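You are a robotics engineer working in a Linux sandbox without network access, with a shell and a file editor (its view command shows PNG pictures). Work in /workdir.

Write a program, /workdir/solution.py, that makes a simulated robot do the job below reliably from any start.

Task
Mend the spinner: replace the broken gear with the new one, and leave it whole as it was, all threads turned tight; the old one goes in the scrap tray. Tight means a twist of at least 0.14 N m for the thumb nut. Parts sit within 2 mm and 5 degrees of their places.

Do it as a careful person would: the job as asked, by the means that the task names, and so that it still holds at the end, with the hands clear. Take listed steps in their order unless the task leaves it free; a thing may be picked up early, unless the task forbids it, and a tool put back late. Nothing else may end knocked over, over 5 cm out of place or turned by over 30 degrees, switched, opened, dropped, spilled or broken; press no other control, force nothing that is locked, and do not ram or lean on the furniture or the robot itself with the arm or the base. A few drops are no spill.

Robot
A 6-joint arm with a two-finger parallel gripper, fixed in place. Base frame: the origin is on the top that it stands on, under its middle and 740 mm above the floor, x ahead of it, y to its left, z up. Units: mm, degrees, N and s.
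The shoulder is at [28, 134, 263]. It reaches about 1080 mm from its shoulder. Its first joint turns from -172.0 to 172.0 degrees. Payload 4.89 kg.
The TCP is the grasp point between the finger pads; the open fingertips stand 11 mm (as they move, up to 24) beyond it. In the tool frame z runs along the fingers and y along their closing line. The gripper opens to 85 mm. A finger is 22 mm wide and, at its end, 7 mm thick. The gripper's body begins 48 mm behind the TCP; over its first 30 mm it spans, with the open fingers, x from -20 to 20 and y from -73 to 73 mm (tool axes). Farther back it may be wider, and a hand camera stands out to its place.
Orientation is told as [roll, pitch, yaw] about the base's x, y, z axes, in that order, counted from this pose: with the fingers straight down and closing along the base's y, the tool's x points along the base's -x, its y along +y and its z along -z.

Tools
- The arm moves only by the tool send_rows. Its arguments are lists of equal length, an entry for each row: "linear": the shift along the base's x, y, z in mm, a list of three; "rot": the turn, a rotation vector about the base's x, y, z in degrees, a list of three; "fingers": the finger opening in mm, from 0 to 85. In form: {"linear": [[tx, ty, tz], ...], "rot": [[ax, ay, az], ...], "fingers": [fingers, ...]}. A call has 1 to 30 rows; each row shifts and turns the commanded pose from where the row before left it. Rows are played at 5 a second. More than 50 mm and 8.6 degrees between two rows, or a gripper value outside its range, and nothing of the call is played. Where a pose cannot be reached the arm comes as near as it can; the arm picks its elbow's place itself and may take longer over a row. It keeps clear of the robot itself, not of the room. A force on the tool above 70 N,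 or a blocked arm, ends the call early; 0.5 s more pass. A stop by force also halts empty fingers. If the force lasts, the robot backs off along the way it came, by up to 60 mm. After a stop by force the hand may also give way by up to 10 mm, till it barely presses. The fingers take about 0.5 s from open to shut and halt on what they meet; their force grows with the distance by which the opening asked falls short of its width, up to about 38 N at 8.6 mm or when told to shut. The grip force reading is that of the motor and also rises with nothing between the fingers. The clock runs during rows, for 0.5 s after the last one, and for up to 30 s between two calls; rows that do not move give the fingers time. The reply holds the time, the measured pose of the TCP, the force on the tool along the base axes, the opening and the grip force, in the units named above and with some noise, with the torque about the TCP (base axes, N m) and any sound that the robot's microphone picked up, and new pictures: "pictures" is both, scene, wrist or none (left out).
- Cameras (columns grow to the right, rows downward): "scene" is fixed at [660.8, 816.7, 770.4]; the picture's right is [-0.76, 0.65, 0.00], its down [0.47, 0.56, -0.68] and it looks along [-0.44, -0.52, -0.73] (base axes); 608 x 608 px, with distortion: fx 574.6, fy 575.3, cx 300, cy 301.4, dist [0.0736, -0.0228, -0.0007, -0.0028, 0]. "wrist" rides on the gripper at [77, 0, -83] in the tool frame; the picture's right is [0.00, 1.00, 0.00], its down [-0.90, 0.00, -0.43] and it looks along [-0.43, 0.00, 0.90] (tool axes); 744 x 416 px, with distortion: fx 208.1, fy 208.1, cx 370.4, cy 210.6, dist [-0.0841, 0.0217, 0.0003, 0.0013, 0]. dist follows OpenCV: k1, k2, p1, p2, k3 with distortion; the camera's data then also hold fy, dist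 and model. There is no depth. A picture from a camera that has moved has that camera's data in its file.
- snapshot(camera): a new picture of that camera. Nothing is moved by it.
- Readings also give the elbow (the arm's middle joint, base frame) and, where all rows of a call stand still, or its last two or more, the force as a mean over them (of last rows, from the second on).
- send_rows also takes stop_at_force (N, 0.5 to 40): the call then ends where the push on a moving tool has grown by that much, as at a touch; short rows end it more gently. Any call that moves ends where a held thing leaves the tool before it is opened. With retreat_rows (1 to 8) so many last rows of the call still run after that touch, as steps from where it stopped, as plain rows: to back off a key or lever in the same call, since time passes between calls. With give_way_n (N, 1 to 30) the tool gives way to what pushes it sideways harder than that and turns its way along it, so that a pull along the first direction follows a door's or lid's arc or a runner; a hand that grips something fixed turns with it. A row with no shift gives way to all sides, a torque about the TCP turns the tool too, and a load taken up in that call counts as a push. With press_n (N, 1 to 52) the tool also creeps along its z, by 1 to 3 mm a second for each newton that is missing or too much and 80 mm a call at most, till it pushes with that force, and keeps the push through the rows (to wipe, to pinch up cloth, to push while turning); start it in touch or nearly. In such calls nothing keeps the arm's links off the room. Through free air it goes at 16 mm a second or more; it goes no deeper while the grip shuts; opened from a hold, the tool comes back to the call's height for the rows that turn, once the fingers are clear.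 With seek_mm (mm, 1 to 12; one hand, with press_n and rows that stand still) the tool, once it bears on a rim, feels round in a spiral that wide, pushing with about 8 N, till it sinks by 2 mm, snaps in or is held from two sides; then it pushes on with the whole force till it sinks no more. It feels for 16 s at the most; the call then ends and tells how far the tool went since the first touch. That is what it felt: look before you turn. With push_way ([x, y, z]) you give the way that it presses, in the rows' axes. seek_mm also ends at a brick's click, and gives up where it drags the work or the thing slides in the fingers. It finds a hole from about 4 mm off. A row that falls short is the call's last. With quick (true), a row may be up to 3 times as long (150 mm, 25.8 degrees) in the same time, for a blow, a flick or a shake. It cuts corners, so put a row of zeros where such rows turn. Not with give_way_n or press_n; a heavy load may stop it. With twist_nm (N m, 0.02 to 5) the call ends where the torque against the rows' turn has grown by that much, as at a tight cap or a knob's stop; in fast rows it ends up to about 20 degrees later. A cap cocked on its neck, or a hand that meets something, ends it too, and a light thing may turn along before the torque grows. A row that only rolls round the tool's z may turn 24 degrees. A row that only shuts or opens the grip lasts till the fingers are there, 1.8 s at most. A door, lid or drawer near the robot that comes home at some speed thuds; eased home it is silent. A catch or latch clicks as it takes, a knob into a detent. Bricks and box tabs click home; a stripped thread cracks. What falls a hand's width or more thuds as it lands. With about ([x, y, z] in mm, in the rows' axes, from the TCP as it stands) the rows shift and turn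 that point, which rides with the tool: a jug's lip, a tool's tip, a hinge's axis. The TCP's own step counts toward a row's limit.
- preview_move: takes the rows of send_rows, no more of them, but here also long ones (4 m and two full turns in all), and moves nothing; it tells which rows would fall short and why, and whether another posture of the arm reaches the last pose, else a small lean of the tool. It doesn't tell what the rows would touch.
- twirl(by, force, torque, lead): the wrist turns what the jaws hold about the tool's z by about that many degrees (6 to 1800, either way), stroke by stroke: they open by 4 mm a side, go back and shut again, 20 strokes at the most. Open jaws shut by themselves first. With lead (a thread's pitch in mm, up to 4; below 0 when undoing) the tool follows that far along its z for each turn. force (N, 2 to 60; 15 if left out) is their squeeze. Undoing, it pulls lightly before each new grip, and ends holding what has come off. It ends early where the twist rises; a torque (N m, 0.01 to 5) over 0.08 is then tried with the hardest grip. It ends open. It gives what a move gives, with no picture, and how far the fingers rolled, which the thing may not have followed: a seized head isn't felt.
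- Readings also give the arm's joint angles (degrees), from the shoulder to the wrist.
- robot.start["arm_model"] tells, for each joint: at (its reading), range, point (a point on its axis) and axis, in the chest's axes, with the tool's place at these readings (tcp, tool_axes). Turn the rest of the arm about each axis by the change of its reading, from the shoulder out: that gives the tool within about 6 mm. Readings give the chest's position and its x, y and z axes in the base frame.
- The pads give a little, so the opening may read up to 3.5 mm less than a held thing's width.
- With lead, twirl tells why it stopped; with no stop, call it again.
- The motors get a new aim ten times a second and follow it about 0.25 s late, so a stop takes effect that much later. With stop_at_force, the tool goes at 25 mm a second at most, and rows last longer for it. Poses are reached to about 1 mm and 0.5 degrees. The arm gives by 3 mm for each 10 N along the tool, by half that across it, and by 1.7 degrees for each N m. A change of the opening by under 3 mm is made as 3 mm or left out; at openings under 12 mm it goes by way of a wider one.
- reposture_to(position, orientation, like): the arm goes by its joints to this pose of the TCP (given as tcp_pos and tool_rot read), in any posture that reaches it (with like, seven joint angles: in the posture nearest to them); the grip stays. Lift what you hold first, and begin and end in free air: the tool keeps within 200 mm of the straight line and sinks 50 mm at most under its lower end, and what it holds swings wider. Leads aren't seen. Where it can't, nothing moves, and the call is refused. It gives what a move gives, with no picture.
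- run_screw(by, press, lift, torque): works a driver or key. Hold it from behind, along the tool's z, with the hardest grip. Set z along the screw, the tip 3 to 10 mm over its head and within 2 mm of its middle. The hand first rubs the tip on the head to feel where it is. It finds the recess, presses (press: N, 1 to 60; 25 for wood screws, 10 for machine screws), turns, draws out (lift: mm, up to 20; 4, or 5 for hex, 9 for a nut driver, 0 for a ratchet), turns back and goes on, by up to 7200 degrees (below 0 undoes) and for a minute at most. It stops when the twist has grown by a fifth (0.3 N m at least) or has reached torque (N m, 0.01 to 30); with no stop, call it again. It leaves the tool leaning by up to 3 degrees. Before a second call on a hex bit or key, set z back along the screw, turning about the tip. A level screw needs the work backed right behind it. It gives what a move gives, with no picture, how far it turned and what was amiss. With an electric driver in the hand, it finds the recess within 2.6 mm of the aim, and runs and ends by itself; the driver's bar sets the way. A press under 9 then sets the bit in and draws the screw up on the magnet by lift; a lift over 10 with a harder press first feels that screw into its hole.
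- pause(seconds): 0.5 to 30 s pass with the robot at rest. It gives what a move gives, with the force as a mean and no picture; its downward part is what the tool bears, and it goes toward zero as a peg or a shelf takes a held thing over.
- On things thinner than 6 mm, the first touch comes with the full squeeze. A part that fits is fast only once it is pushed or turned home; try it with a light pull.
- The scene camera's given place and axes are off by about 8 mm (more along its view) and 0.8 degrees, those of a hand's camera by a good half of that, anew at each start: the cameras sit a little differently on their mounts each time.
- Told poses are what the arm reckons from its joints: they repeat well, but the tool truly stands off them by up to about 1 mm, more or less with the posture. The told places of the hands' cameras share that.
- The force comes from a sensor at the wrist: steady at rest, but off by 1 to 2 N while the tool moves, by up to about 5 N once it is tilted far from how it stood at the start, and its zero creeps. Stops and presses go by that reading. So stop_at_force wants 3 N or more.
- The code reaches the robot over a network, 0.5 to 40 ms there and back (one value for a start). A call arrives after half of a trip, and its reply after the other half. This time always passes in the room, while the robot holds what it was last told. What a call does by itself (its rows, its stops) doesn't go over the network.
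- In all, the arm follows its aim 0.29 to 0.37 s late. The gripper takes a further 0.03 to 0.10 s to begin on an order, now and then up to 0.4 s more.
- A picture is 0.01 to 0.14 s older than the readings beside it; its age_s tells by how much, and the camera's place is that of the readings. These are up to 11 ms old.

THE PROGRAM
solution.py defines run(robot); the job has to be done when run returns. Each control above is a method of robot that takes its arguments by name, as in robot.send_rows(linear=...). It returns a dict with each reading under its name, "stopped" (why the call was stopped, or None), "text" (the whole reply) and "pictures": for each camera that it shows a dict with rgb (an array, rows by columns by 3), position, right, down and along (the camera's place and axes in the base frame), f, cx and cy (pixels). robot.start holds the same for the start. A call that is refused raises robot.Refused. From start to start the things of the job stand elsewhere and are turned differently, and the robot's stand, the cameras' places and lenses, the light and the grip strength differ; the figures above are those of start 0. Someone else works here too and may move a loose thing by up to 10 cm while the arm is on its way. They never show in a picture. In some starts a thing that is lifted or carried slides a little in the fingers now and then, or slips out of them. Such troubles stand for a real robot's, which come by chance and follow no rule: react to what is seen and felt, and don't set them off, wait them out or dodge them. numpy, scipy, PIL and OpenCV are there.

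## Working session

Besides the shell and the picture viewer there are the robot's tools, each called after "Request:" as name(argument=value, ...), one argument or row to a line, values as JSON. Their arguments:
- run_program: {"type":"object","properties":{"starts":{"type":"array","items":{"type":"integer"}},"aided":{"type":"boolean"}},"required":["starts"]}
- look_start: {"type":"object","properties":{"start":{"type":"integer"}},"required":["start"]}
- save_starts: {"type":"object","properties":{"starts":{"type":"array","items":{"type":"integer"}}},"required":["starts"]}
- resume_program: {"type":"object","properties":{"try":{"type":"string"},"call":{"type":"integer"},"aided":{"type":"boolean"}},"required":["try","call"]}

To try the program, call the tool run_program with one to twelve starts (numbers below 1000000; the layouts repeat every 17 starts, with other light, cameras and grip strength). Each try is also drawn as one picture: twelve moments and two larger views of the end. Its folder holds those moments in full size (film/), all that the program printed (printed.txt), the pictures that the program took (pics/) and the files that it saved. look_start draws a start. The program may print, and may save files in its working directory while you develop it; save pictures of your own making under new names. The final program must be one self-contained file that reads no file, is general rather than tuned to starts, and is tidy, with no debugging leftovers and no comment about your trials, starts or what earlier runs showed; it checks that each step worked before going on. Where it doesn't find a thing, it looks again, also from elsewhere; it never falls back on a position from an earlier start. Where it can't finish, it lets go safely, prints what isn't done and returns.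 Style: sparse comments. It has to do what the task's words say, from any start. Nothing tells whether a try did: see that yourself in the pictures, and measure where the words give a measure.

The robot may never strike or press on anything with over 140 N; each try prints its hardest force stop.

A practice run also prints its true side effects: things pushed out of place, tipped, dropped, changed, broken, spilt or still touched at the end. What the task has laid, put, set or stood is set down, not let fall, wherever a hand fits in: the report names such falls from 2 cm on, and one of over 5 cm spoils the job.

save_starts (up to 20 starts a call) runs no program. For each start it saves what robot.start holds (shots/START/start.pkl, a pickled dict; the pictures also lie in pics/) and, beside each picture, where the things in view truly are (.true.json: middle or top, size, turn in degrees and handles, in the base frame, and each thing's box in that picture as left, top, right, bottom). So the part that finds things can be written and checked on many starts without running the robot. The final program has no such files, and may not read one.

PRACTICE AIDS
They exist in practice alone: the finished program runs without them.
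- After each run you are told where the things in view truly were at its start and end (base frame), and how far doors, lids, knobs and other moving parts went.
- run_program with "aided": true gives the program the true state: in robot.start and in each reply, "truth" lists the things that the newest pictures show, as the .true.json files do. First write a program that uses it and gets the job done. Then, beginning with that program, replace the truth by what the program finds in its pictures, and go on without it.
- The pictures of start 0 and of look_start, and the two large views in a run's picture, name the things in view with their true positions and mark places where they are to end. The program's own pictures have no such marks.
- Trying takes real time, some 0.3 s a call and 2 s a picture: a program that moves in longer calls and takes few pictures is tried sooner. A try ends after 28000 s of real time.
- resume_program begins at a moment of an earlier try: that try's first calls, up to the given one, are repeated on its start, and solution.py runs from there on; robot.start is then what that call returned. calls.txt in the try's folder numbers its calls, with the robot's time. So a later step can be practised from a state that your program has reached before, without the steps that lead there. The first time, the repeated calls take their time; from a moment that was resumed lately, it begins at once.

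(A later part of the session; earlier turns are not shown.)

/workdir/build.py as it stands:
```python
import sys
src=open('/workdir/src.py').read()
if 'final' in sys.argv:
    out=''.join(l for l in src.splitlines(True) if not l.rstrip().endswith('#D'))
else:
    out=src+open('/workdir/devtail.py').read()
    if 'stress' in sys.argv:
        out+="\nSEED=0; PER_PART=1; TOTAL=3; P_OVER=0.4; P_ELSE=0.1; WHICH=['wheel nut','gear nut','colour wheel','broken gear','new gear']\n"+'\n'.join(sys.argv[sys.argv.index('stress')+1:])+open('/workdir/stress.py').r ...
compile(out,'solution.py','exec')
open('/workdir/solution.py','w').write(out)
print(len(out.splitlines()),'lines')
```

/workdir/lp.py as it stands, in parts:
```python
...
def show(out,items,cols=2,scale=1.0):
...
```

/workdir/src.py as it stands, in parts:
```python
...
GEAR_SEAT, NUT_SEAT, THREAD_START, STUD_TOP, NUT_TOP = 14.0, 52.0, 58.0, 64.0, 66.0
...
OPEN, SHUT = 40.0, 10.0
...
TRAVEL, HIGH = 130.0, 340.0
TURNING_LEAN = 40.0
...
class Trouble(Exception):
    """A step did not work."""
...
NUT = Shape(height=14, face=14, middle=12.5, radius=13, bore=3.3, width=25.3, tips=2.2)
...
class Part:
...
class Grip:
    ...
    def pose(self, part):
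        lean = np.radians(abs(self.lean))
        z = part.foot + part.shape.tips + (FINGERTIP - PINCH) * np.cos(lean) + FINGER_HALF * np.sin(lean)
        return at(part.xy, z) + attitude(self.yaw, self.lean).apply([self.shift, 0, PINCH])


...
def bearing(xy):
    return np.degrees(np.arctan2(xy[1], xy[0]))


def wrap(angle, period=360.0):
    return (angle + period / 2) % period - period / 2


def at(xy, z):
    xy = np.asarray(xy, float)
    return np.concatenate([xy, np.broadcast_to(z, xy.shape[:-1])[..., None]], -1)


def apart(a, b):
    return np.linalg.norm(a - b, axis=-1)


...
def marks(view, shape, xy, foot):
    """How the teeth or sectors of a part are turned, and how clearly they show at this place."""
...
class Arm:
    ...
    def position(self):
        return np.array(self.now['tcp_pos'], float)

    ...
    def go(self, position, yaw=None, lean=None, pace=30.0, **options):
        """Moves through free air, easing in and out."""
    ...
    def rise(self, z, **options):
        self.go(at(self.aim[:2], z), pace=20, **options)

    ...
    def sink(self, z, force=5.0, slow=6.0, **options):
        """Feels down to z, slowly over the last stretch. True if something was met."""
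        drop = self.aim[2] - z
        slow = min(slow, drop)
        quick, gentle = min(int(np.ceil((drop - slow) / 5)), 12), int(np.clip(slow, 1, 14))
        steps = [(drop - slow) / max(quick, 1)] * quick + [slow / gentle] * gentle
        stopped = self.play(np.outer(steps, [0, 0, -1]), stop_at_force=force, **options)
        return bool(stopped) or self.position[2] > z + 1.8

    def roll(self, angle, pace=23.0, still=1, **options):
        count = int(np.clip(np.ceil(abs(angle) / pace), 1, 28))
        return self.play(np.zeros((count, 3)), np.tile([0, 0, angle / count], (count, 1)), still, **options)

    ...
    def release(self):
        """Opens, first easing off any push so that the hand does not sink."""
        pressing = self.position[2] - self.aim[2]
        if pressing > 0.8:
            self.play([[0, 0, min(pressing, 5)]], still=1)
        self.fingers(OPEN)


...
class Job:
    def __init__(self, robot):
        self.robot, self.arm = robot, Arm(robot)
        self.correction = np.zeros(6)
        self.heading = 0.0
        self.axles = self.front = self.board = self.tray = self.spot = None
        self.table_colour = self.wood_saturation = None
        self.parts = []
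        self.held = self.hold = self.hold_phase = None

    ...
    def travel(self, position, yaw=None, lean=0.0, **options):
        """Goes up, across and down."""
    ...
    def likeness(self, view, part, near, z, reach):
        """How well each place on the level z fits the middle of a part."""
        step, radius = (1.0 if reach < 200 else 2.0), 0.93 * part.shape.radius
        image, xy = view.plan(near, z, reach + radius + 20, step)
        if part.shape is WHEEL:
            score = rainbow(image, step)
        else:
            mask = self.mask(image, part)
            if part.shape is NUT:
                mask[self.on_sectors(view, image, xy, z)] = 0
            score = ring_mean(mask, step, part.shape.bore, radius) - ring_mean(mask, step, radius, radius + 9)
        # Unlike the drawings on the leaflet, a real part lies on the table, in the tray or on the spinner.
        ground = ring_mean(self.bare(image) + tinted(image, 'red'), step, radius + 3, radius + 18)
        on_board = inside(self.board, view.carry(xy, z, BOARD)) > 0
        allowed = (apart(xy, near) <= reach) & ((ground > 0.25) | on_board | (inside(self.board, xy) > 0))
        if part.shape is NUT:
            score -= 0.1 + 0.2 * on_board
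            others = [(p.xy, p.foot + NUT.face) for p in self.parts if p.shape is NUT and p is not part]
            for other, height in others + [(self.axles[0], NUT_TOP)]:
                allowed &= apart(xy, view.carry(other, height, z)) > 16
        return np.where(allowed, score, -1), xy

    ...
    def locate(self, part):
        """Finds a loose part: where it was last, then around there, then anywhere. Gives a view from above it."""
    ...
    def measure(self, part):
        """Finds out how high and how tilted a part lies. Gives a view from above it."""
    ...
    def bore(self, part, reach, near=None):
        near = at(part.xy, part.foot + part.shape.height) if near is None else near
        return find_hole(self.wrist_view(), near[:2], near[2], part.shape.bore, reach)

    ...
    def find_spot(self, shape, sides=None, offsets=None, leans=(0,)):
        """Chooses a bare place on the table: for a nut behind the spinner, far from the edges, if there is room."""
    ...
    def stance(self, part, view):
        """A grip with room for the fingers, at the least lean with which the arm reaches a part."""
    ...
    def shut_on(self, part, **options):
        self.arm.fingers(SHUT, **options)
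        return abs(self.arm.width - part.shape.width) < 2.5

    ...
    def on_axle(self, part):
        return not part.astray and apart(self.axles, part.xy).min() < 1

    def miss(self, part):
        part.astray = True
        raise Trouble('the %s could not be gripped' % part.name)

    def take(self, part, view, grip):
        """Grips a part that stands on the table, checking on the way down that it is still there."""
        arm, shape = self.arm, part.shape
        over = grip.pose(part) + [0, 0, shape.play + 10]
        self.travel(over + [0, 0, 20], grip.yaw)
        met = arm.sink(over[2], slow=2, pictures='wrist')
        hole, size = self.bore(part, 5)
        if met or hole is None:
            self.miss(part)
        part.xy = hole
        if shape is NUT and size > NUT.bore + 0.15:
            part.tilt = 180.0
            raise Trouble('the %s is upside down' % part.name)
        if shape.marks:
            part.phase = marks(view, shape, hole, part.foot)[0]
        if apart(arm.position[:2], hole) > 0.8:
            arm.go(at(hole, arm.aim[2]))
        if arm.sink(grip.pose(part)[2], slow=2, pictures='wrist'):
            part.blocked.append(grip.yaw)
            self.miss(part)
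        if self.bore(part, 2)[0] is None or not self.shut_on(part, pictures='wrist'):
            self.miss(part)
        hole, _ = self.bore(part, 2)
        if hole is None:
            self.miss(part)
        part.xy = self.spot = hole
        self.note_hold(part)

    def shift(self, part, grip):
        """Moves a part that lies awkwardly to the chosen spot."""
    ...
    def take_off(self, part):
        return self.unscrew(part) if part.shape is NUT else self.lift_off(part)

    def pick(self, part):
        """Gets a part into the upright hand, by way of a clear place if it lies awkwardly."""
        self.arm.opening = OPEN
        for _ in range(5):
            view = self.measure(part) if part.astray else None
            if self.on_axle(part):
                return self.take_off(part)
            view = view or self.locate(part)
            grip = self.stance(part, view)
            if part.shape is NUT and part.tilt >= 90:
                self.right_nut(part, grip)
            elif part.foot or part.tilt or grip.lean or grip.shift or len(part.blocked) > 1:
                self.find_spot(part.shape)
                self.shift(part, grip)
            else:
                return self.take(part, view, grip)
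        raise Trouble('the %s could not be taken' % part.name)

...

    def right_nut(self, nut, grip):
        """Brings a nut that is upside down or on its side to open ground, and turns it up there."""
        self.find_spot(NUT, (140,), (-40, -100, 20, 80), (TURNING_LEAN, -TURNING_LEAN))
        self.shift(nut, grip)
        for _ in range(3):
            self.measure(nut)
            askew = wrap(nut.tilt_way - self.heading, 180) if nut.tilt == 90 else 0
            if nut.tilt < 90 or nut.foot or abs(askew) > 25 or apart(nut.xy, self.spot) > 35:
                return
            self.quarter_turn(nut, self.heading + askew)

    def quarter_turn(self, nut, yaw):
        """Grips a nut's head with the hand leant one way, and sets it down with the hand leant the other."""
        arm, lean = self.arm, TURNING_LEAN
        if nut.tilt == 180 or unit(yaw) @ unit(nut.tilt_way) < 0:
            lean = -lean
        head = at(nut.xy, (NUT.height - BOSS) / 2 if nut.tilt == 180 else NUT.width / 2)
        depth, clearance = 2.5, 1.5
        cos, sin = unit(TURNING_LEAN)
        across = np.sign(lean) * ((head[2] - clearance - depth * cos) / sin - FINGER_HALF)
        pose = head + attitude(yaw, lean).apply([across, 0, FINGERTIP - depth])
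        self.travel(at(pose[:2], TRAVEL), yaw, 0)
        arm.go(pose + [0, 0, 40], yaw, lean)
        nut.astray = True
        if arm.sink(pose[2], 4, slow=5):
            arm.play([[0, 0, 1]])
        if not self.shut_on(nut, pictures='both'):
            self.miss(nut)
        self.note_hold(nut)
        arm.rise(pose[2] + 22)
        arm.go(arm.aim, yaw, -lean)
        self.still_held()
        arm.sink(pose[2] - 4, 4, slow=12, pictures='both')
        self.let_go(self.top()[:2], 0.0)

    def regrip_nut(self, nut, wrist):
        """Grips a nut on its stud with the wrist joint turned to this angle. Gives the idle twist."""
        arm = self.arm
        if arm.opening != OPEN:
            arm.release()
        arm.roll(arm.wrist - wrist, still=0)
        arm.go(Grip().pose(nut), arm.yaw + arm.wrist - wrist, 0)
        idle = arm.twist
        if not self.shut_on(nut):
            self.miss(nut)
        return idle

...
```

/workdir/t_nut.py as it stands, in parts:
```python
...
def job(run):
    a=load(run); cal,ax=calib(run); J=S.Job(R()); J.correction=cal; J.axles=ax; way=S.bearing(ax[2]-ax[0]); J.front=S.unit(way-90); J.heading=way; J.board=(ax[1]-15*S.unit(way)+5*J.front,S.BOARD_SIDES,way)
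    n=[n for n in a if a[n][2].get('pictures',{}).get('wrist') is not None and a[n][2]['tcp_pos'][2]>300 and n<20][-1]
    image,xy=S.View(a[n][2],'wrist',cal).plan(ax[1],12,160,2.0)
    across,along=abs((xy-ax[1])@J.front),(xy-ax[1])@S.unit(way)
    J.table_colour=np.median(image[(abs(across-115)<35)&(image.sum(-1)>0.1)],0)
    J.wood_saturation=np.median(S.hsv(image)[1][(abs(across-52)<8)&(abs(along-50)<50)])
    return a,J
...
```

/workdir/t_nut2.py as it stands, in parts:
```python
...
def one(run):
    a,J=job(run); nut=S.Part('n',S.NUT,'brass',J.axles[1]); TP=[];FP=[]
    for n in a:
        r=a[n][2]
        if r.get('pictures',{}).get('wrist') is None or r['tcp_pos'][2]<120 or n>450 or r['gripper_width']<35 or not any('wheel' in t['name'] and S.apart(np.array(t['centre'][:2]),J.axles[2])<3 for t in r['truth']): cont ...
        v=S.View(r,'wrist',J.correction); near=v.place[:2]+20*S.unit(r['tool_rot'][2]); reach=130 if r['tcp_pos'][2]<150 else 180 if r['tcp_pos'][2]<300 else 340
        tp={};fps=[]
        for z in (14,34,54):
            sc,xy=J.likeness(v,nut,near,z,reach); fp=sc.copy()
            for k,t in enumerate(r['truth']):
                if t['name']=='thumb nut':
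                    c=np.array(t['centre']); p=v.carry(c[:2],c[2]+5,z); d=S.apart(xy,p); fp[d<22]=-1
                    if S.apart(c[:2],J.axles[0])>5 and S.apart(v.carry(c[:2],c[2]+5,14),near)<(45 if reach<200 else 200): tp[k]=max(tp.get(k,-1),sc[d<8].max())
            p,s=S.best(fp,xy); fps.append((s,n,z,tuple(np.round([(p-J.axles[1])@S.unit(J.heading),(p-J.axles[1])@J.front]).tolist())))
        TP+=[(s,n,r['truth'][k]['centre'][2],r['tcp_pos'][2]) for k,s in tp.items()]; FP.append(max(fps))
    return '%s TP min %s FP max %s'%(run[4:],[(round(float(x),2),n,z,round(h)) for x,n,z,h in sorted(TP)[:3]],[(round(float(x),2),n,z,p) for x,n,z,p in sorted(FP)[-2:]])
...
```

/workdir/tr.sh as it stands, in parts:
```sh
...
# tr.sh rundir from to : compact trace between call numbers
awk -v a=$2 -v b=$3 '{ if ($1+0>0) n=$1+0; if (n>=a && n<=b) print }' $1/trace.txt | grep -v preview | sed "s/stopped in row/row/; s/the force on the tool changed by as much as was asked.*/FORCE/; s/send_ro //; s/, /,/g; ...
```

View /workdir/runs/017_start0/film.png

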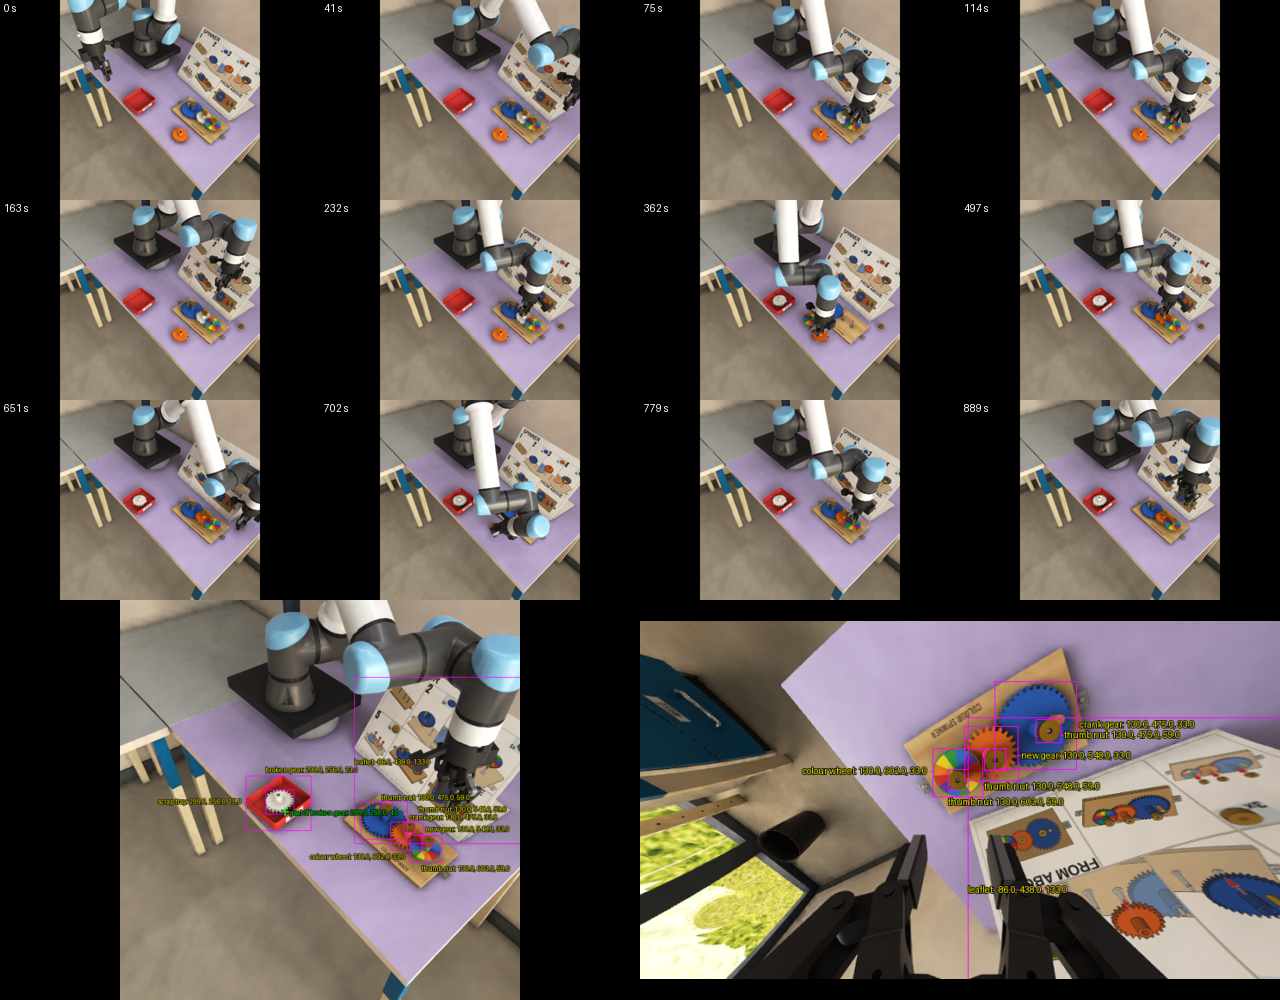

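```bash
cd /workdir && n=$(grep -n "TROUBLE a part" runs/017_start0/trace.txt | cut -d: -f1); sed -n "$((n-8)),$((n+150))p" runs/017_start0/trace.txt | grep -v preview | sed "s/stopped in row/row/; s/the force on the tool changed by as much as was asked.*/FORCE/; s/send_ro //; s/, /,/g; s/r\[-\?0.[0-9],-\?0.[0-9],-\?0.[0-9]\] f/f/; s/'pictures': 'wrist'/PIC/; s/stop_at_force/saf/; s/-0\.0\([],]\)/0\1/g; s/\([[,]\)0\.0/\10/g; s/  */ /g; s/; the commanded.*//" | cut -c1-170
```

```text
 # hole [ 16.79 687.79] off [-0.27 -0.24] size 3.00 fill 1.00 contrast 0.93 face 0.88
273 n8 d[0,0,-21.8] f40.0 {'saf': 5.0,PIC} -> t550.2 p[17.6,688.4,26.5] r[-0.1,-0.2,90.2] F[-0.49,04,0.15] T-0.01 w40.3
 # hole [ 17.08 687.62] off [ 0.28 -0.18] size 3.03 fill 1.00 contrast 0.91 face 0.95
274 n3 d[0,0,0] f10.0 {PIC} -> t551.7 p[17.6,688.4,26.5] r[-0.1,-0.1,90.2] F[-0.33,-0.03,0.35] T-0.01 w25.2
 # hole [ 17.26 687.89] off [0.46 0.09] size 3.00 fill 1.00 contrast 0.93 face 0.90
 # hold wheel nut [ -0.53 0.36 -12.5 ]
275 n8 d[0,0,77.7] f10.0 -> t553.9 p[17.3,688.1,104.3] r[-0.1,-0.1,90.2] F[-0.22,-0.17,-1.0] T-0.02 w25.2
276 n13 d[112.6,-84.9,0] f10.0 {PIC} -> t556.4 p[127.3,605.7,104.4] r[0.1,0.1,90.2] F[-0.3,0,0] T-0.01 w10.3 STOP row 11: the held thing left the tool
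 # TROUBLE a part slipped out
277 n3 d[0,0,0] f40.0 -> t557.9 p[127.4,605.7,104.4] r[0.1,0.1,90.2] F[-0.48,0.1,09] T-0.01 w40.3
278 n4 d[0,0,25.6] f40.0 -> t559.3 p[127.2,605.5,129.6] r[0.1,0.1,90.2] F[-0.34,0.18,0.3] T-0.02 w40.3
280 n4 d[-0.4,56.1,0.1] f40.0 {PIC} -> t560.7 p[126.7,661.5,130.0] r[0.1,0.1,90.2] F[-0.1,0.22,-0.07] T-0.01 w40.3
 # search wheel nut [ 76.64 622.03] 0.63
282 n4 d[-50.2,17.0,0] f40.0 {PIC} -> t562.3 p[77.0,678.9,130.1] r[0.1,0.1,90.2] F[-0.51,-0.2,-0.32] T0.0 w40.3
 # search wheel nut [ 77.84 622.04] 0.64
284 n13 d[8.0,-61.5,15.0] r[0,0,55.0] f40.0 {PIC} -> t565.8 p[84.9,617.5,145.1] r[-0.1,-0.2,145.0] F[-0.48,-0.03,03] T-0.01 w40.3
286 n23 d[-13.8,-0.1,0] r[-0.1,0,-110.0] f40.0 {PIC} -> t571.0 p[71.2,616.9,144.8] r[-0.1,-0.1,35.1] F[-0.42,-0.41,07] T-0.01 w40.3
 # hole [ 77.69 622.37] off [-0.96 0.16] size 2.91 fill 0.97 contrast 0.94 face 0.39
 # measured wheel nut [ 78.65 622.22] foot 8.50 tilt 0.00 0.00 score 1.63
 # TRUE [130.0,475.0,59.0] tilt 0 z[52.0,66.0]; [130.0,548.0,59.0] tilt 0 z[52.0,66.0]; [78.0,622.0,19.0] tilt 180 z[12.0,26.0]
 # stance Grip(yaw=np.float64(150.08106655051748),lean=0,shift=0) room 5.00
289 n13 d[-53.5,-82.7,15.1] r[0,0,55.0] f40.0 {PIC} -> t575.0 p[17.5,534.6,160.2] r[-0.2,-0.1,90.1] F[-0.09,0.18,0.31] T-0.01 w40.3
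 # spot [-112.4 347.86] -inf 30.07
291 n5 d[-0.1,70.0,-0.1] f40.0 {PIC} -> t576.7 p[17.5,604.6,160.6] r[-0.1,-0.1,90.1] F[-0.73,-0.4,0.27] T0.0 w40.3
 # spot [-112.5 417.86] -inf 32.80
293 n5 d[-0.1,70.0,-0.2] f40.0 {PIC} -> t578.4 p[16.8,674.5,160.6] r[-0.1,-0.1,90.1] F[-0.34,-0.05,0.38] T-0.02 w40.1
 # spot [ 33.4 681.86] -65.97 99.54
295 n10 d[0.5,-210.0,-0.2] f40.0 {PIC} -> t581.0 p[17.9,464.7,160.2] r[-0.2,-0.1,90.1] F[0.12,0.12,0.1] T-0.01 w40.3
 # spot [ 43.7 371.86] -44.41 55.79
297 n12 d[-0.5,279.9,-0.1] f40.0 {PIC} -> t584.1 p[17.6,744.4,160.3] r[0.1,-0.2,90.1] F[-0.17,-0.34,-0.47] T-0.01 w40.3
 # spot [ 17.3 687.86] -0.00 64.00
299 n14 d[61.3,-122.2,-30.1] r[0,-0.1,60.0] f40.0 -> t587.6 p[78.7,622.4,130.2] r[0,0.2,149.9] F[-0.57,-0.1,0.33] T-0.01 w40.3
300 n28 d[0,0,-95.0] f40.0 {'saf': 4} -> t594.6 p[78.2,622.3,35.5] r[0,0.2,149.9] F[-0.45,-0.12,0.64] T-0.01 w40.1
301 n3 d[0,0,0] f10.0 -> t596.0 p[78.3,622.5,36.4] r[0,0.2,149.9] F[0.18,0.67,1.9] T0.0 w25.2
 # hold wheel nut [ -0.4 0.07 -13.9 ]
302 n16 d[0,0,70.6] f10.0 -> t599.9 p[78.4,622.1,106.7] r[0,0.2,149.9] F[-0.75,07,-0.76] T-0.01 w25.2
303 n14 d[-61.2,66.0,-0.3] r[0,0,-59.8] f10.0 -> t603.3 p[17.2,688.4,105.9] r[0.2,0.1,90.1] F[-0.03,-0.5,-0.39] T-0.01 w25.2
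304 n6 d[0.1,0,-42.9] f10.0 -> t605.1 p[17.0,688.4,63.6] r[0.2,0.1,90.1] F[0.15,-0.18,-0.26] T0.0 w25.2
305 n22 d[0,0,-43.2] f10.0 {'saf': 5.0} -> t609.7 p[17.8,688.0,24.7] r[0.2,0.1,90.1] F[0,0,0.8] T0.0 w25.2 STOP row 20: FORCE
 # set down True -3.20
306 n3 d[0,0,0] f40.0 -> t611.1 p[17.8,688.0,24.6] r[0.2,0.1,90.1] F[-0.27,0.26,0.62] T0.0 w40.3
307 n10 d[0,0,105.3] f40.0 {PIC} -> t613.7 p[17.5,688.0,129.7] r[-0.2,-0.3,90.1] F[-0.38,-0.08,09] T-0.01 w40.3
309 n4 d[-0.1,56.2,0.1] f40.0 {PIC} -> t615.2 p[17.2,744.6,129.4] r[-0.1,-0.3,90.1] F[-0.44,-0.13,0.34] T0.0 w40.3
 # search wheel nut [ 17.59 687.49] 0.79
311 n13 d[7.0,-61.6,15.2] r[-0.1,0,55.0] f40.0 {PIC} -> t618.7 p[24.0,683.5,144.9] r[0,-0.2,145.2] F[-0.1,0.12,0.27] T0.0 w40.3
313 n23 d[-13.6,-0.3,0] r[-0.1,0,-110.0] f40.0 {PIC} -> t624.0 p[10.6,683.5,144.5] r[-0.1,0.1,35.1] F[-0.11,-0.15,0.62] T-0.01 w40.3
 # hole [ 17.74 688.96] off [0.13 0.7 ] size 3.04 fill 0.99 contrast 0.94 face 0.37
 # measured wheel nut [ 17.61 688.26] foot -6.50 tilt 0.00 0.00 score 2.53
 # TRUE [130.0,475.0,59.0] tilt 0 z[52.0,66.0]; [130.0,548.0,59.0] tilt 0 z[52.0,66.0]; [18.0,688.0,7.0] tilt 180 z[0,14.0]
 # stance Grip(yaw=np.float64(90.08106655051748),lean=0,shift=0) room 5.00
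315 n13 d[6.9,5.3,-14.8] r[0,0,55.0] f40.0 -> t628.0 p[17.2,688.2,130.1] r[-0.1,0.1,89.9] F[-0.57,-0.42,0.59] T0.0 w40.3
316 n5 d[0.1,0,-61.6] f40.0 -> t629.6 p[17.2,688.0,68.4] r[-0.1,0.1,89.9] F[-0.55,01,0.69] T0.0 w40.3
317 n8 d[0,0,-20.0] f40.0 {'saf': 5.0,PIC} -> t631.8 p[17.2,688.0,48.4] r[-0.1,0.1,89.9] F[-0.34,-0.04,0.52] T0.01 w40.3
 # hole [ 17.33 687.99] off [-0.29 -0.27] size 3.71 fill 1.00 contrast 0.94 face 0.90
 # TROUBLE the wheel nut is upside down
318 n3 d[0,0,0] f40.0 -> t633.1 p[17.2,688.0,48.4] r[-0.1,0.1,89.9] F[-0.33,-0.06,0.49] T0.01 w40.3
319 n9 d[0,0,81.6] f40.0 -> t635.5 p[17.2,687.9,129.6] r[-0.1,0.1,89.9] F[-0.11,0.12,0] T-0.02 w40.3
321 n4 d[-0.2,56.5,0.1] f40.0 {PIC} -> t636.9 p[16.7,744.2,130.1] r[-0.1,0.1,89.9] F[-0.45,-0.22,0.69] T-0.01 w40.3
 # search wheel nut [ 17.24 687.9 ] 0.79
 # stance Grip(yaw=np.float64(90.08106655051748),lean=0,shift=0) room 5.00
324 n13 d[252.4,-179.7,30.0] f40.0 {PIC} -> t640.3 p[269.8,564.4,160.0] r[0,0,89.9] F[-0.66,0.13,06] T-0.02 w40.3
 # spot [269.56 508.22] -0.00 84.00
327 n12 d[-252.3,123.2,-30.0] f40.0 -> t643.4 p[17.4,688.3,130.3] r[0.2,-0.1,90.4] F[0.3,-0.46,0.19] T-0.01 w40.3
328 n28 d[0,0,-103.5] f40.0 {'saf': 4} -> t650.8 p[17.1,688.0,26.5] r[0.2,-0.1,90.4] F[0.22,-0.36,0.79] T0.0 w40.3
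329 n3 d[0,0,0] f10.0 -> t652.2 p[17.1,688.0,26.6] r[0.2,-0.1,90.4] F[0.41,-0.48,1.03] T0.01 w25.2
 # hold wheel nut [ -0.12 -0.18 -12.6 ]
330 n17 d[0,0,77.8] f10.0 -> t656.2 p[17.3,688.1,104.4] r[0.2,-0.1,90.4] F[-0.53,-0.26,-0.56] T-0.03 w25.2
331 n26 d[252.1,-179.7,0] f10.0 -> t662.0 p[269.0,509.1,103.9] r[-0.1,0.2,90.4] F[-0.42,-0.03,-0.18] T-0.01 w25.2
332 n6 d[0.1,-0.2,-42.7] f10.0 -> t663.9 p[269.3,507.8,61.4] r[0,-0.4,89.9] F[-0.1,-0.07,0.17] T0.0 w25.2
333 n21 d[0,0,-42.9] f10.0 {'saf': 5.0} -> t667.0 p[269.4,508.0,26.5] r[0,-0.4,89.9] F[0,-0.2,0.9] T0.0 w25.2 STOP row 13: FORCE
 # set down True -0.10
334 n3 d[0,0,0] f40.0 -> t668.5 p[269.4,507.9,26.5] r[0,-0.4,89.9] F[-0.08,-0.31,0.7] T0.0 w40.3
335 n10 d[0,0,103.5] f40.0 {PIC} -> t671.1 p[269.4,508.1,129.8] r[-0.1,0.3,89.9] F[-0.54,-0.21,-0.48] T-0.01 w40.3
337 n4 d[0.1,56.5,0.1] f40.0 {PIC} -> t672.5 p[269.1,564.6,129.6] r[-0.1,0.2,90.4] F[-0.28,0.35,0.23] T0.0 w40.3
 # search wheel nut [269.49 507.87] 0.80
339 n13 d[7.0,-61.5,15.1] r[0.1,0.1,54.9] f40.0 {PIC} -> t676.0 p[275.6,503.7,145.0] r[0,0.4,145.2] F[-0.15,0.4,0.42] T0.01 w40.3
341 n23 d[-13.5,-0.2,0] r[0.1,0,-110.0] f40.0 {PIC} -> t681.2 p[262.9,503.4,145.5] r[-0.1,0.2,35.1] F[0,-0.12,0.69] T-0.02 w40.3
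 # hole [269.87 508.99] off [0.37 0.36] size 3.40 fill 1.00 contrast 0.86 face 0.49
 # measured wheel nut [269.49 508.63] foot -2.50 tilt 180.00 0.00 score 2.50
 # TRUE [130.0,475.0,59.0] tilt 0 z[52.0,66.0]; [130.0,548.0,59.0] tilt 0 z[52.0,66.0]; [270.0,508.0,7.0] tilt 180 z[0,14.0]
342 n13 d[6.8,-2.1,-15.2] r[0.1,0,55.0] f40.0 -> t685.2 p[269.4,501.5,129.8] r[0.2,0,90.1] F[-0.32,0.53,0.42] T0.0 w40.3
343 n10 d[0,-0.1,-62.7] r[40.0,0,0] f40.0 -> t687.8 p[269.6,501.8,68.0] r[-0.1,-40.1,90.1] F[-0.2,1.25,1.25] T-0.01 w40.3
344 n15 d[0,0,-40.2] f40.0 {'saf': 4} -> t691.4 p[269.6,501.7,27.5] r[-0.1,-40.0,90.1] F[-0.53,0.6,0.8] T-0.02 w40.3
345 n3 d[0,0,0] f10.0 {'pictures': 'both'} -> t692.9 p[269.7,501.6,27.5] r[-0.1,-40.1,90.1] F[-0.3,0.63,0.84] T0.01 w25.2
 # hold wheel nut [ -3.32 0.22 -14.85]
346 n4 d[0,0,22.0] f10.0 -> t694.3 p[269.1,501.4,49.0] r[-0.1,-40.0,90.1] F[-0.04,0.68,-0.28] T0.05 w25.2
347 n18 d[0,0,0] r[-80.1,-0.1,0] f10.0 -> t698.5 p[268.9,501.7,49.0] r[0.1,40.0,90.2] F[0.75,-0.89,-0.19] T-0.06 w25.2
348 n17 d[0,0,-25.9] f10.0 {'saf': 4,'pictures': 'both'} -> t702.0 p[269.0,501.8,25.6] r[0.1,40.0,90.2] F[0.9,-0.7,0.7] T-0.09 w25.2 STOP row 15: FORCE
349 n3 d[0,0,0] f40.0 -> t703.5 p[269.0,501.8,25.5] r[0.1,40.0,90.2] F[0.83,-0.47,0.51] T-0.08 w40.1
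350 n10 d[0,0,104.4] f40.0 {PIC} -> t706.1 p[269.6,501.3,129.8] r[0.1,40.0,90.2] F[0.7,-0.15,-0.05] T-0.06 w40.1
352 n10 d[-0.5,44.7,0.1] r[40.0,0.1,-0.1] f40.0 {PIC} -> t708.8 p[268.5,546.3,130.2] r[0.1,0,90.2] F[-0.24,-0.02,0.51] T0.0 w40.1
 # search wheel nut [269.71 481.62] 0.40
354 n13 d[7.9,-69.5,14.9] r[0,0,55.0] f40.0 {PIC} -> t712.2 p[276.8,477.0,144.4] r[0.2,-0.1,145.0] F[-0.12,-0.17,0.27] T0.0 w40.1
356 n23 d[-13.8,-0.1,0.2] r[0,0,-110.0] f40.0 {PIC} -> t717.4 p[262.2,477.4,144.7] r[0,0.1,35.1] F[-0.19,-0.3,0.36] T-0.02 w40.1
 # side [13.25 36.94] 24.47
 # measured wheel nut [270.24 484.38] foot -5.00 tilt 90.00 -89.35 score 1.24
 # TRUE [130.0,475.0,59.0] tilt 0 z[52.0,66.0]; [130.0,548.0,59.0] tilt 0 z[52.0,66.0]; [270.0,485.0,13.0] tilt 90 z[-2.0,28.0]
357 n13 d[7.8,-9.2,-14.9] r[0,0,55.6] f40.0 -> t721.4 p[270.5,467.6,130.1] r[0.1,0.1,90.5] F[-0.13,0.14,0.49] T-0.01 w40.1
358 n10 d[0,0,-62.8] r[40.0,0.4,0] f40.0 -> t724.0 p[270.2,467.4,67.2] r[-0.3,-39.9,90.7] F[0.32,0.5,1.22] T0.08 w40.1
359 n14 d[0,0,-40.0] f40.0 {'saf': 4} -> t727.4 p[270.7,467.9,27.0] r[-0.3,-39.9,90.7] F[0.15,0.7,0.79] T0.06 w40.1
360 n3 d[0,0,0] f10.0 {'pictures': 'both'} -> t728.8 p[270.7,467.9,27.0] r[-0.3,-39.9,90.7] F[0.17,0.52,1.03] T0.04 w25.2
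 # hold wheel nut [ 4.31 0.36 -20.55]
361 n4 d[0,0,22.0] f10.0 -> t730.3 p[270.4,467.6,48.7] r[-0.3,-39.9,90.7] F[0.23,0.92,-0.3] T0.04 w25.2
362 n17 d[0,0,0] r[-79.9,-0.9,0] f10.0 -> t734.3 p[270.3,468.0,48.8] r[0.1,39.8,90.8] F[0.74,-0.61,02] T-0.08 w25.2
363 n17 d[0,0,-25.7] f10.0 {'saf': 4,'pictures': 'both'} -> t737.3 p[270.1,467.9,28.6] r[0.1,39.8,90.8] F[0.7,-0.3,2.0] T-0.06 w25.2 STOP row 12: FORCE
364 n3 d[0,0,0] f40.0 -> t738.7 p[270.1,467.9,28.6] r[0.1,39.8,90.8] F[0.73,-0.29,1.47] T-0.09 w40.3
365 n10 d[0,0,101.4] f40.0 {PIC} -> t741.4 p[269.9,468.0,129.3] r[0.1,39.8,90.8] F[0.81,-0.09,0.18] T-0.08 w40.3
367 n10 d[-0.3,46.7,0.2] r[39.8,0.3,-0.7] f40.0 {PIC} -> t744.0 p[270.8,514.6,130.2] r[0.4,0.3,90.3] F[-0.07,-0.23,0.19] T0.0 w40.3
 # search wheel nut [270.75 458.96] 0.83
369 n13 d[7.6,-60.5,14.9] r[0.1,-0.1,54.9] f40.0 {PIC} -> t747.4 p[277.7,453.7,144.8] r[0.2,-0.1,144.9] F[-0.38,0.14,0.41] T0.01 w40.3
371 n23 d[-13.8,0.1,0.1] r[0,0,-109.9] f40.0 {PIC} -> t752.7 p[263.9,454.3,144.6] r[0,0,34.9] F[-0.18,-0.02,0.42] T0.0 w40.3
 # hole [270.51 459.37] off [-0.17 0.11] size 2.86 fill 1.00 contrast 0.93 face 0.44
 # measured wheel nut [270.68 459.26] foot -2.00 tilt 0.00 -89.35 score 2.56
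 # TRUE [130.0,475.0,59.0] tilt 0 z[52.0,66.0]; [130.0,548.0,59.0] tilt 0 z[52.0,66.0]; [270.0,459.0,7.0] tilt 0 z[0,14.0]
373 n13 d[6.7,61.7,-14.9] r[0,0,55.1] f40.0 {PIC} -> t756.7 p[270.9,516.0,130.0] r[0,0.1,89.9] F[06,-0.13,0.49] T0.0 w40.3
 # search wheel nut [270.59 459.17] 0.83
 # stance Grip(yaw=np.float64(90.08106655051748),lean=0,shift=0) room 5.00
375 n4 d[-0.1,-56.7,0] f40.0 -> t758.2 p[270.5,458.7,130.5] r[-0.1,0.1,89.8] F[0.18,-0.18,0.58] T0.01 w40.3
376 n5 d[0,0.1,-61.8] f40.0 -> t759.8 p[270.9,458.9,68.0] r[-0.2,0,90.3] F[0.13,08,0.45] T0.01 w40.3
377 n8 d[0,0,-19.9] f40.0 {'saf': 5.0,PIC} -> t762.0 p[270.9,458.8,48.0] r[-0.2,0,90.3] F[-0.32,-0.1,0.39] T0.01 w40.3
 # hole [270.08 458.9 ] off [-0.52 -0.27] size 2.99 fill 1.00 contrast 0.93 face 0.84
378 n3 d[-0.6,-0.2,0] f40.0 -> t763.3 p[270.2,458.0,48.4] r[-0.2,0,90.3] F[-0.52,0.22,0.28] T0.01 w40.3
379 n8 d[0,0,-21.8] f40.0 {'saf': 5.0,PIC} -> t765.5 p[270.3,458.1,26.1] r[-0.2,0,90.3] F[-0.03,-0.23,0.57] T0.01 w40.3
 # hole [269.99 459.18] off [-0.09 0.29] size 3.01 fill 1.00 contrast 0.89 face 0.98
380 n3 d[0,0,0] f10.0 {PIC} -> t767.0 p[270.3,458.1,26.2] r[-0.2,0,90.3] F[01,-0.18,0.71] T0.0 w25.2
 # hole [270.01 459.37] off [-0.07 0.47] size 3.02 fill 1.00 contrast 0.91 face 0.92
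 # hold wheel nut [ 1.27 0.33 -12.2 ]
381 n8 d[0,0,77.4] f10.0 -> t769.2 p[270.1,458.8,103.2] r[-0.2,0,90.3] F[-0.25,-0.02,-0.3] T-0.02 w25.2
```

```bash
cd /workdir && python3 - <<'E'
s=open('src.py').read()
old=s[s.index("    def take(self, part, view, grip):"):s.index("        if shape.marks:\n            part.phase = marks(view, shape, hole")]
new='''    def hover(self, part, grip):
        """Stops just over a part on the table, to see that it is still there, and which way up."""
        over = grip.pose(part) + [0, 0, part.shape.play + 10]
        self.travel(over + [0, 0, 20], grip.yaw)
        met = self.arm.sink(over[2], slow=2, pictures='wrist')
        hole, size = self.bore(part, 5)
        if met or hole is None:
            self.miss(part)
        part.xy = hole
        if part.shape is NUT and size > NUT.bore + 0.15:
            part.tilt = 180.0

    def take(self, part, view, grip):
        """Grips the part that the hand hovers over."""
        arm, shape = self.arm, part.shape
'''
s=s.replace(old,new)
s=s.replace("""            part.phase = marks(view, shape, hole, part.foot)[0]
        if apart(arm.position[:2], hole) > 0.8:
            arm.go(at(hole, arm.aim[2]))
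""","""            part.phase = marks(view, shape, part.xy, part.foot)[0]
        if apart(arm.position[:2], part.xy) > 0.8:
            arm.go(at(part.xy, arm.aim[2]))
""")
old=s[s.index("        for _ in range(5):\n            view = self.measure(part) if part.astray"):s.index("        raise Trouble('the %s could not be taken'")]
new='''        for _ in range(8):
            view = self.measure(part) if part.astray else None
            if self.on_axle(part):
                return self.take_off(part)
            view = view or self.locate(part)
            grip = self.stance(part, view)
            if not (part.foot or part.tilt or grip.lean or grip.shift or len(part.blocked) > 1):
                self.hover(part, grip)
                if not part.tilt:
                    return self.take(part, view, grip)
            if part.shape is NUT and part.tilt >= 90:
                self.right_nut(part, grip)
            else:
                self.find_spot(part.shape)
                self.shift(part, grip)
'''
s=s.replace(old,new)
old=s[s.index("    def right_nut(self, nut, grip):"):s.index("    def quarter_turn(self, nut, yaw):")]
new='''    def right_nut(self, nut, grip):
        """Brings a nut that is upside down or on its side to open ground or, once there, turns it further up."""
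        askew = wrap(nut.tilt_way - self.heading, 180) if nut.tilt == 90 else 0
        if self.clearing is not None and apart(nut.xy, self.clearing) < 35 and not nut.foot and abs(askew) < 25:
            self.quarter_turn(nut, self.heading + askew)
        else:
            self.find_spot(NUT, (140,), (-40, -100, 20, 80), (TURNING_LEAN, -TURNING_LEAN))
            self.clearing = self.spot
            self.shift(nut, grip)

'''
s=s.replace(old,new)
s=s.replace("self.board = self.tray = self.spot = None","self.board = self.tray = self.spot = self.clearing = None")
s=s.replace("self.shut_on(nut, pictures='both')","self.shut_on(nut)").replace("slow=12, pictures='both')","slow=12)")
s=s.replace("score -= 0.1 + 0.2 * on_board","score += np.where(on_board, -0.3, 0.1)")
open('src.py','w').write(s)
t=open('t_nut2.py').read()
t=t.replace("n>450 or r['gripper_width']<35 or not any('wheel' in t['name'] and S.apart(np.array(t['centre'][:2]),J.axles[2])<3 for t in r['truth'])","r['gripper_width']<35 or any('wheel' in t['name'] and S.apart(np.array(t['centre'][:2]),J.axles[2])>3 for t in r['truth'])")
open('t_nut2.py','w').write(t)
E
python3 build.py; python3 t_nut2.py 'runs/01[237]_*' 2>&1 | sed 's/TP min.*FP/FP/' | sort -t, -k6 | tail -40
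```

```text
1223 lines
start8 FP max [(0.11, 124, 14, (65.0, 77.0)), (0.11, 126, 14, (-99.0, -10.0))]
start10 FP max [(0.11, 124, 34, (-99.0, 1.0)), (0.12, 126, 14, (-102.0, -11.0))]
start1 FP max [(0.11, 124, 34, (-101.0, 0.0)), (0.12, 126, 14, (-103.0, -11.0))]
start17 FP max [(0.1, 70, 54, (75.0, 34.0)), (0.14, 224, 14, (-95.0, -12.0))]
start9 FP max [(0.13, 14, 14, (63.0, 11.0)), (0.15, 126, 14, (-101.0, -12.0))]
start9 FP max [(0.12, 277, 34, (-59.0, 90.0)), (0.15, 126, 14, (-98.0, -12.0))]
start23 FP max [(0.14, 127, 14, (-99.0, -13.0)), (0.15, 14, 14, (60.0, 11.0))]
start10 FP max [(0.14, 252, 14, (-96.0, 13.0)), (0.15, 194, 14, (-82.0, -108.0))]
start11 FP max [(0.12, 70, 54, (87.0, 23.0)), (0.16, 126, 14, (-99.0, -11.0))]
start12 FP max [(0.12, 68, 54, (85.0, 32.0)), (0.17, 126, 14, (-98.0, -12.0))]
start4 FP max [(0.12, 6, 54, (-3.0, 61.0)), (0.17, 126, 14, (-99.0, -12.0))]
start16 FP max [(0.1, 6, 14, (-16.0, 74.0)), (0.17, 127, 14, (-100.0, -12.0))]
start9 FP max [(0.16, 70, 14, (-91.0, 11.0)), (0.17, 304, 14, (-99.0, 11.0))]
start13 FP max [(0.12, 11, 34, (-6.0, 65.0)), (0.18, 127, 14, (-98.0, -11.0))]
start6 FP max [(0.18, 273, 14, (-92.0, 12.0)), (0.18, 128, 14, (-99.0, -11.0))]
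start2 FP max [(0.13, 126, 14, (-99.0, -12.0)), (0.18, 14, 14, (59.0, 11.0))]
start6 FP max [(0.16, 126, 14, (-100.0, -12.0)), (0.18, 211, 14, (-99.0, -11.0))]
start22 FP max [(0.15, 76, 14, (95.0, -70.0)), (0.18, 233, 14, (-100.0, -12.0))]
start14 FP max [(0.17, 128, 14, (-100.0, -12.0)), (0.18, 255, 14, (-101.0, 13.0))]
start4 FP max [(0.17, 70, 14, (-92.0, 12.0)), (0.18, 256, 14, (-100.0, 11.0))]
start3 FP max [(0.14, 206, 34, (-102.0, 1.0)), (0.19, 127, 14, (-100.0, -13.0))]
start3 FP max [(0.17, 263, 14, (-100.0, 12.0)), (0.19, 128, 14, (-100.0, -12.0))]
start12 FP max [(0.18, 126, 14, (-101.0, 12.0)), (0.19, 128, 14, (-100.0, -13.0))]
start15 FP max [(0.19, 14, 54, (-291.0, 160.0)), (0.19, 204, 54, (3.0, -186.0))]
start1 FP max [(0.13, 281, 14, (-93.0, 11.0)), (0.19, 214, 34, (-90.0, -164.0))]
start19 FP max [(0.19, 268, 54, (5.0, -206.0)), (0.19, 254, 14, (-100.0, 13.0))]
start16 FP max [(0.18, 129, 14, (-100.0, -12.0)), (0.19, 257, 14, (-101.0, 13.0))]
start20 FP max [(0.16, 126, 14, (-97.0, -12.0)), (0.19, 257, 34, (47.0, 17.0))]
start18 FP max [(0.17, 126, 14, (-100.0, -12.0)), (0.2, 14, 14, (62.0, 11.0))]
start0 FP max [(0.14, 257, 34, (-99.0, 1.0)), (0.2, 71, 34, (23.0, 126.0))]
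start0 FP max [(0.24, 295, 54, (24.0, -76.0)), (0.24, 313, 14, (22.0, -117.0))]
start19 FP max [(0.23, 765, 14, (223.0, -131.0)), (0.24, 471, 14, (228.0, -133.0))]
start7 FP max [(0.22, 260, 14, (70.0, 5.0)), (0.34, 70, 54, (-26.0, 85.0))]
start15 FP max [(0.3, 261, 14, (67.0, 6.0)), (0.39, 14, 14, (90.0, 76.0))]
start5 FP max [(0.1, 126, 54, (40.0, 83.0)), (0.41, 265, 54, (82.0, 84.0))]
start14 FP max [(1.02, 380, 14, (-12.0, 159.0)), (1.03, 384, 14, (68.0, 126.0))]
```

```bash
cd /workdir && sed -i 's/on_board = inside(self.board, view.carry(xy, z, BOARD)) > 0/on_board = inside(self.board, view.carry(xy, z, BOARD)) > -9/' src.py && python3 build.py; python3 t_nut2.py 'runs/01[237]_*' 2>&1 | sed 's/TP min.*FP/FP/' | sort -t, -k6 | tail -5; python3 - <<'E'
from t_nut import *
a,J=job('013_start14')
show('pics/fp.png',[a[n][2]['pictures']['wrist']['rgb'] for n in (380,384)],2,0.8)
for n in (380,384): print([(t['name'],t['centre']) for t in a[n][2]['truth'] if 'nut' in t['name']])
E
```

```text
1223 lines
start0 FP max [(0.21, 286, 14, (49.0, -8.0)), (0.24, 313, 14, (22.0, -117.0))]
start19 FP max [(0.23, 765, 14, (223.0, -131.0)), (0.24, 471, 14, (228.0, -133.0))]
start7 FP max [(0.22, 260, 14, (70.0, 5.0)), (0.32, 70, 14, (91.0, 65.0))]
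start15 FP max [(0.3, 261, 14, (67.0, 6.0)), (0.33, 14, 34, (66.0, 20.0))]
start14 FP max [(1.02, 380, 14, (-12.0, 159.0)), (1.03, 384, 14, (68.0, 126.0))]
[]
[]
```

View /workdir/pics/fp.png

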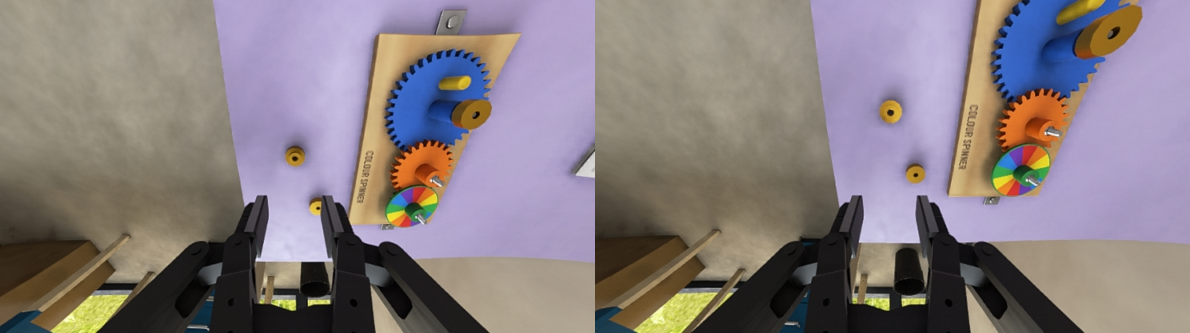

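```bash
cd /workdir && for r in 1 10; do tail -1 runs/017_start$r/calls.txt | cut -c1-100; grep "# calibration" runs/017_start$r/trace.txt -A1 | cut -c1-200; done
cat > exp_tight.py <<'E'

def run(robot):
    job = Job(robot); arm = job.arm; arm.opening = OPEN
    axles = np.array(AXLES).reshape(3, 2)
    job.heading = bearing(axles[2] - axles[0])
    for name, axle in zip(('wheel', 'gear', 'crank'), axles[::-1]):
        nut = Part(name, NUT, 'brass', axle, NUT_SEAT)
        pose = Grip().pose(nut)
        job.travel(pose + [0, 0, 28])
        arm.sink(pose[2], slow=2)
        idle = job.regrip_nut(nut, arm.wrist)
        tw = [arm.twist - idle]
        for _ in range(34):
            arm.roll(1.5, still=0); tw.append(arm.twist - idle)
        print(name, np.round(tw, 2).tolist())
        arm.release(); arm.rise(TRAVEL)
E
```

```text
348 702.0 s send_rows
   # calibration [  0.76   1.44  -8.5    0.03  -0.21  -0.09 428.23 385.38 479.4  436.59
 517.94 475.07] 20 err 0.21 max 0.41
308 662.9 s send_rows
   # calibration [   0.54   -1.94   -8.73    0.21   -0.08   -0.11  491.44 -321.4   542.89
 -372.9   581.48 -411.58] 20 err 0.15 max 0.29
```

```bash
cd /workdir && python3 build.py final && (echo "AXLES=[428.23,385.38,479.4,436.59,517.94,475.07]"; cat exp_tight.py) >> solution.py
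```

```text
1167 lines
```

Request:
resume_program(
  try="017_start1",
  call=348,
  aided=true,
)

```text
start 1: the program ran to its end; ended at 827 s after 126 calls; force stops 0; side effects: none; picture: runs/018_start1/film.png
truly, at the start (base frame, mm): crank gear middle [428.0, 386.0, 33.0], turned 45.0 degrees; new gear middle [452.0, 214.0, 19.0], turned -66.0 degrees; colour wheel middle [518.0, 476.0, 33.0], turned 45.0 degrees; thumb nut middle [428.0, 386.0, 59.0], turned 45.0 degrees; thumb nut middle [479.0, 437.0, 59.0], turned 45.0 degrees; thumb nut middle [518.0, 476.0, 59.0], turned 45.0 degrees; broken gear middle [479.0, 437.0, 33.0], turned 45.0 degrees; scrap tray top [240.0, 269.0, 4.0], turned 49.0 degrees; leaflet middle [132.0, 445.0, 133.0], turned 42.0 degrees
truly, at the end (base frame, mm): crank gear middle [428.0, 385.0, 33.0], turned 45.0 degrees; new gear middle [479.0, 437.0, 33.0], turned -44.0 degrees; colour wheel middle [518.0, 476.0, 33.0], turned 45.0 degrees; thumb nut middle [428.0, 386.0, 60.0], turned 95.0 degrees; thumb nut middle [479.0, 437.0, 60.0], turned 20.0 degrees; thumb nut middle [518.0, 476.0, 60.0], turned 21.0 degrees; broken gear middle [240.0, 268.0, 23.0], turned 45.0 degrees; scrap tray top [240.0, 269.0, 4.0], turned 49.0 degrees; scrap tray middle [240.0, 269.0, 15.0], turned 49.0 degrees; leaflet middle [132.0, 445.0, 133.0], turned 42.0 degrees
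wheel [0.04, -0.07, -0.13, -0.22, -0.24, -0.24, -0.23, -0.2, -0.2, -0.18, -0.17, -0.16, -0.14, -0.12, -0.12, -0.11, -0.09, -0.06, -0.06, -0.05, -0.03, -0.03, -0.03, -0.03, -0.03, -0.03, -0.04, -0.03, -0.04, -0.03, -0.03, -0.04, -0.04, -0.02, -0.03]
gear [0.01, -0.25, -0.25, -0.24, -0.24, -0.23, -0.23, -0.22, -0.2, -0.17, -0.17, -0.16, -0.14, -0.11, -0.12, -0.1, -0.08, -0.07, -0.04, -0.04, -0.02, -0.02, -0.03, -0.03, -0.03, -0.02, -0.05, -0.04, -0.03, -0.02, -0.02, -0.03, -0.03, -0.03, -0.04]
crank [0.02, -0.22, -0.21, -0.24, -0.23, -0.21, -0.21, -0.22, -0.2, -0.18, -0.15, -0.14, -0.14, -0.11, -0.1, -0.08, -0.08, -0.05, -0.04, -0.01, -0.01, -0.01, -0.02, -0.01, -0.01, -0.02, -0.01, -0.01, -0.01, -0.01, -0.01, -0.01, -0.02, -0.02, -0.02]
```

```bash
cd /workdir; python3 build.py stress "WHICH=['wheel nut','gear nut']" "TOTAL=2" "P_OVER=0.5" "P_ELSE=0.12"
```

```text
1257 lines
```

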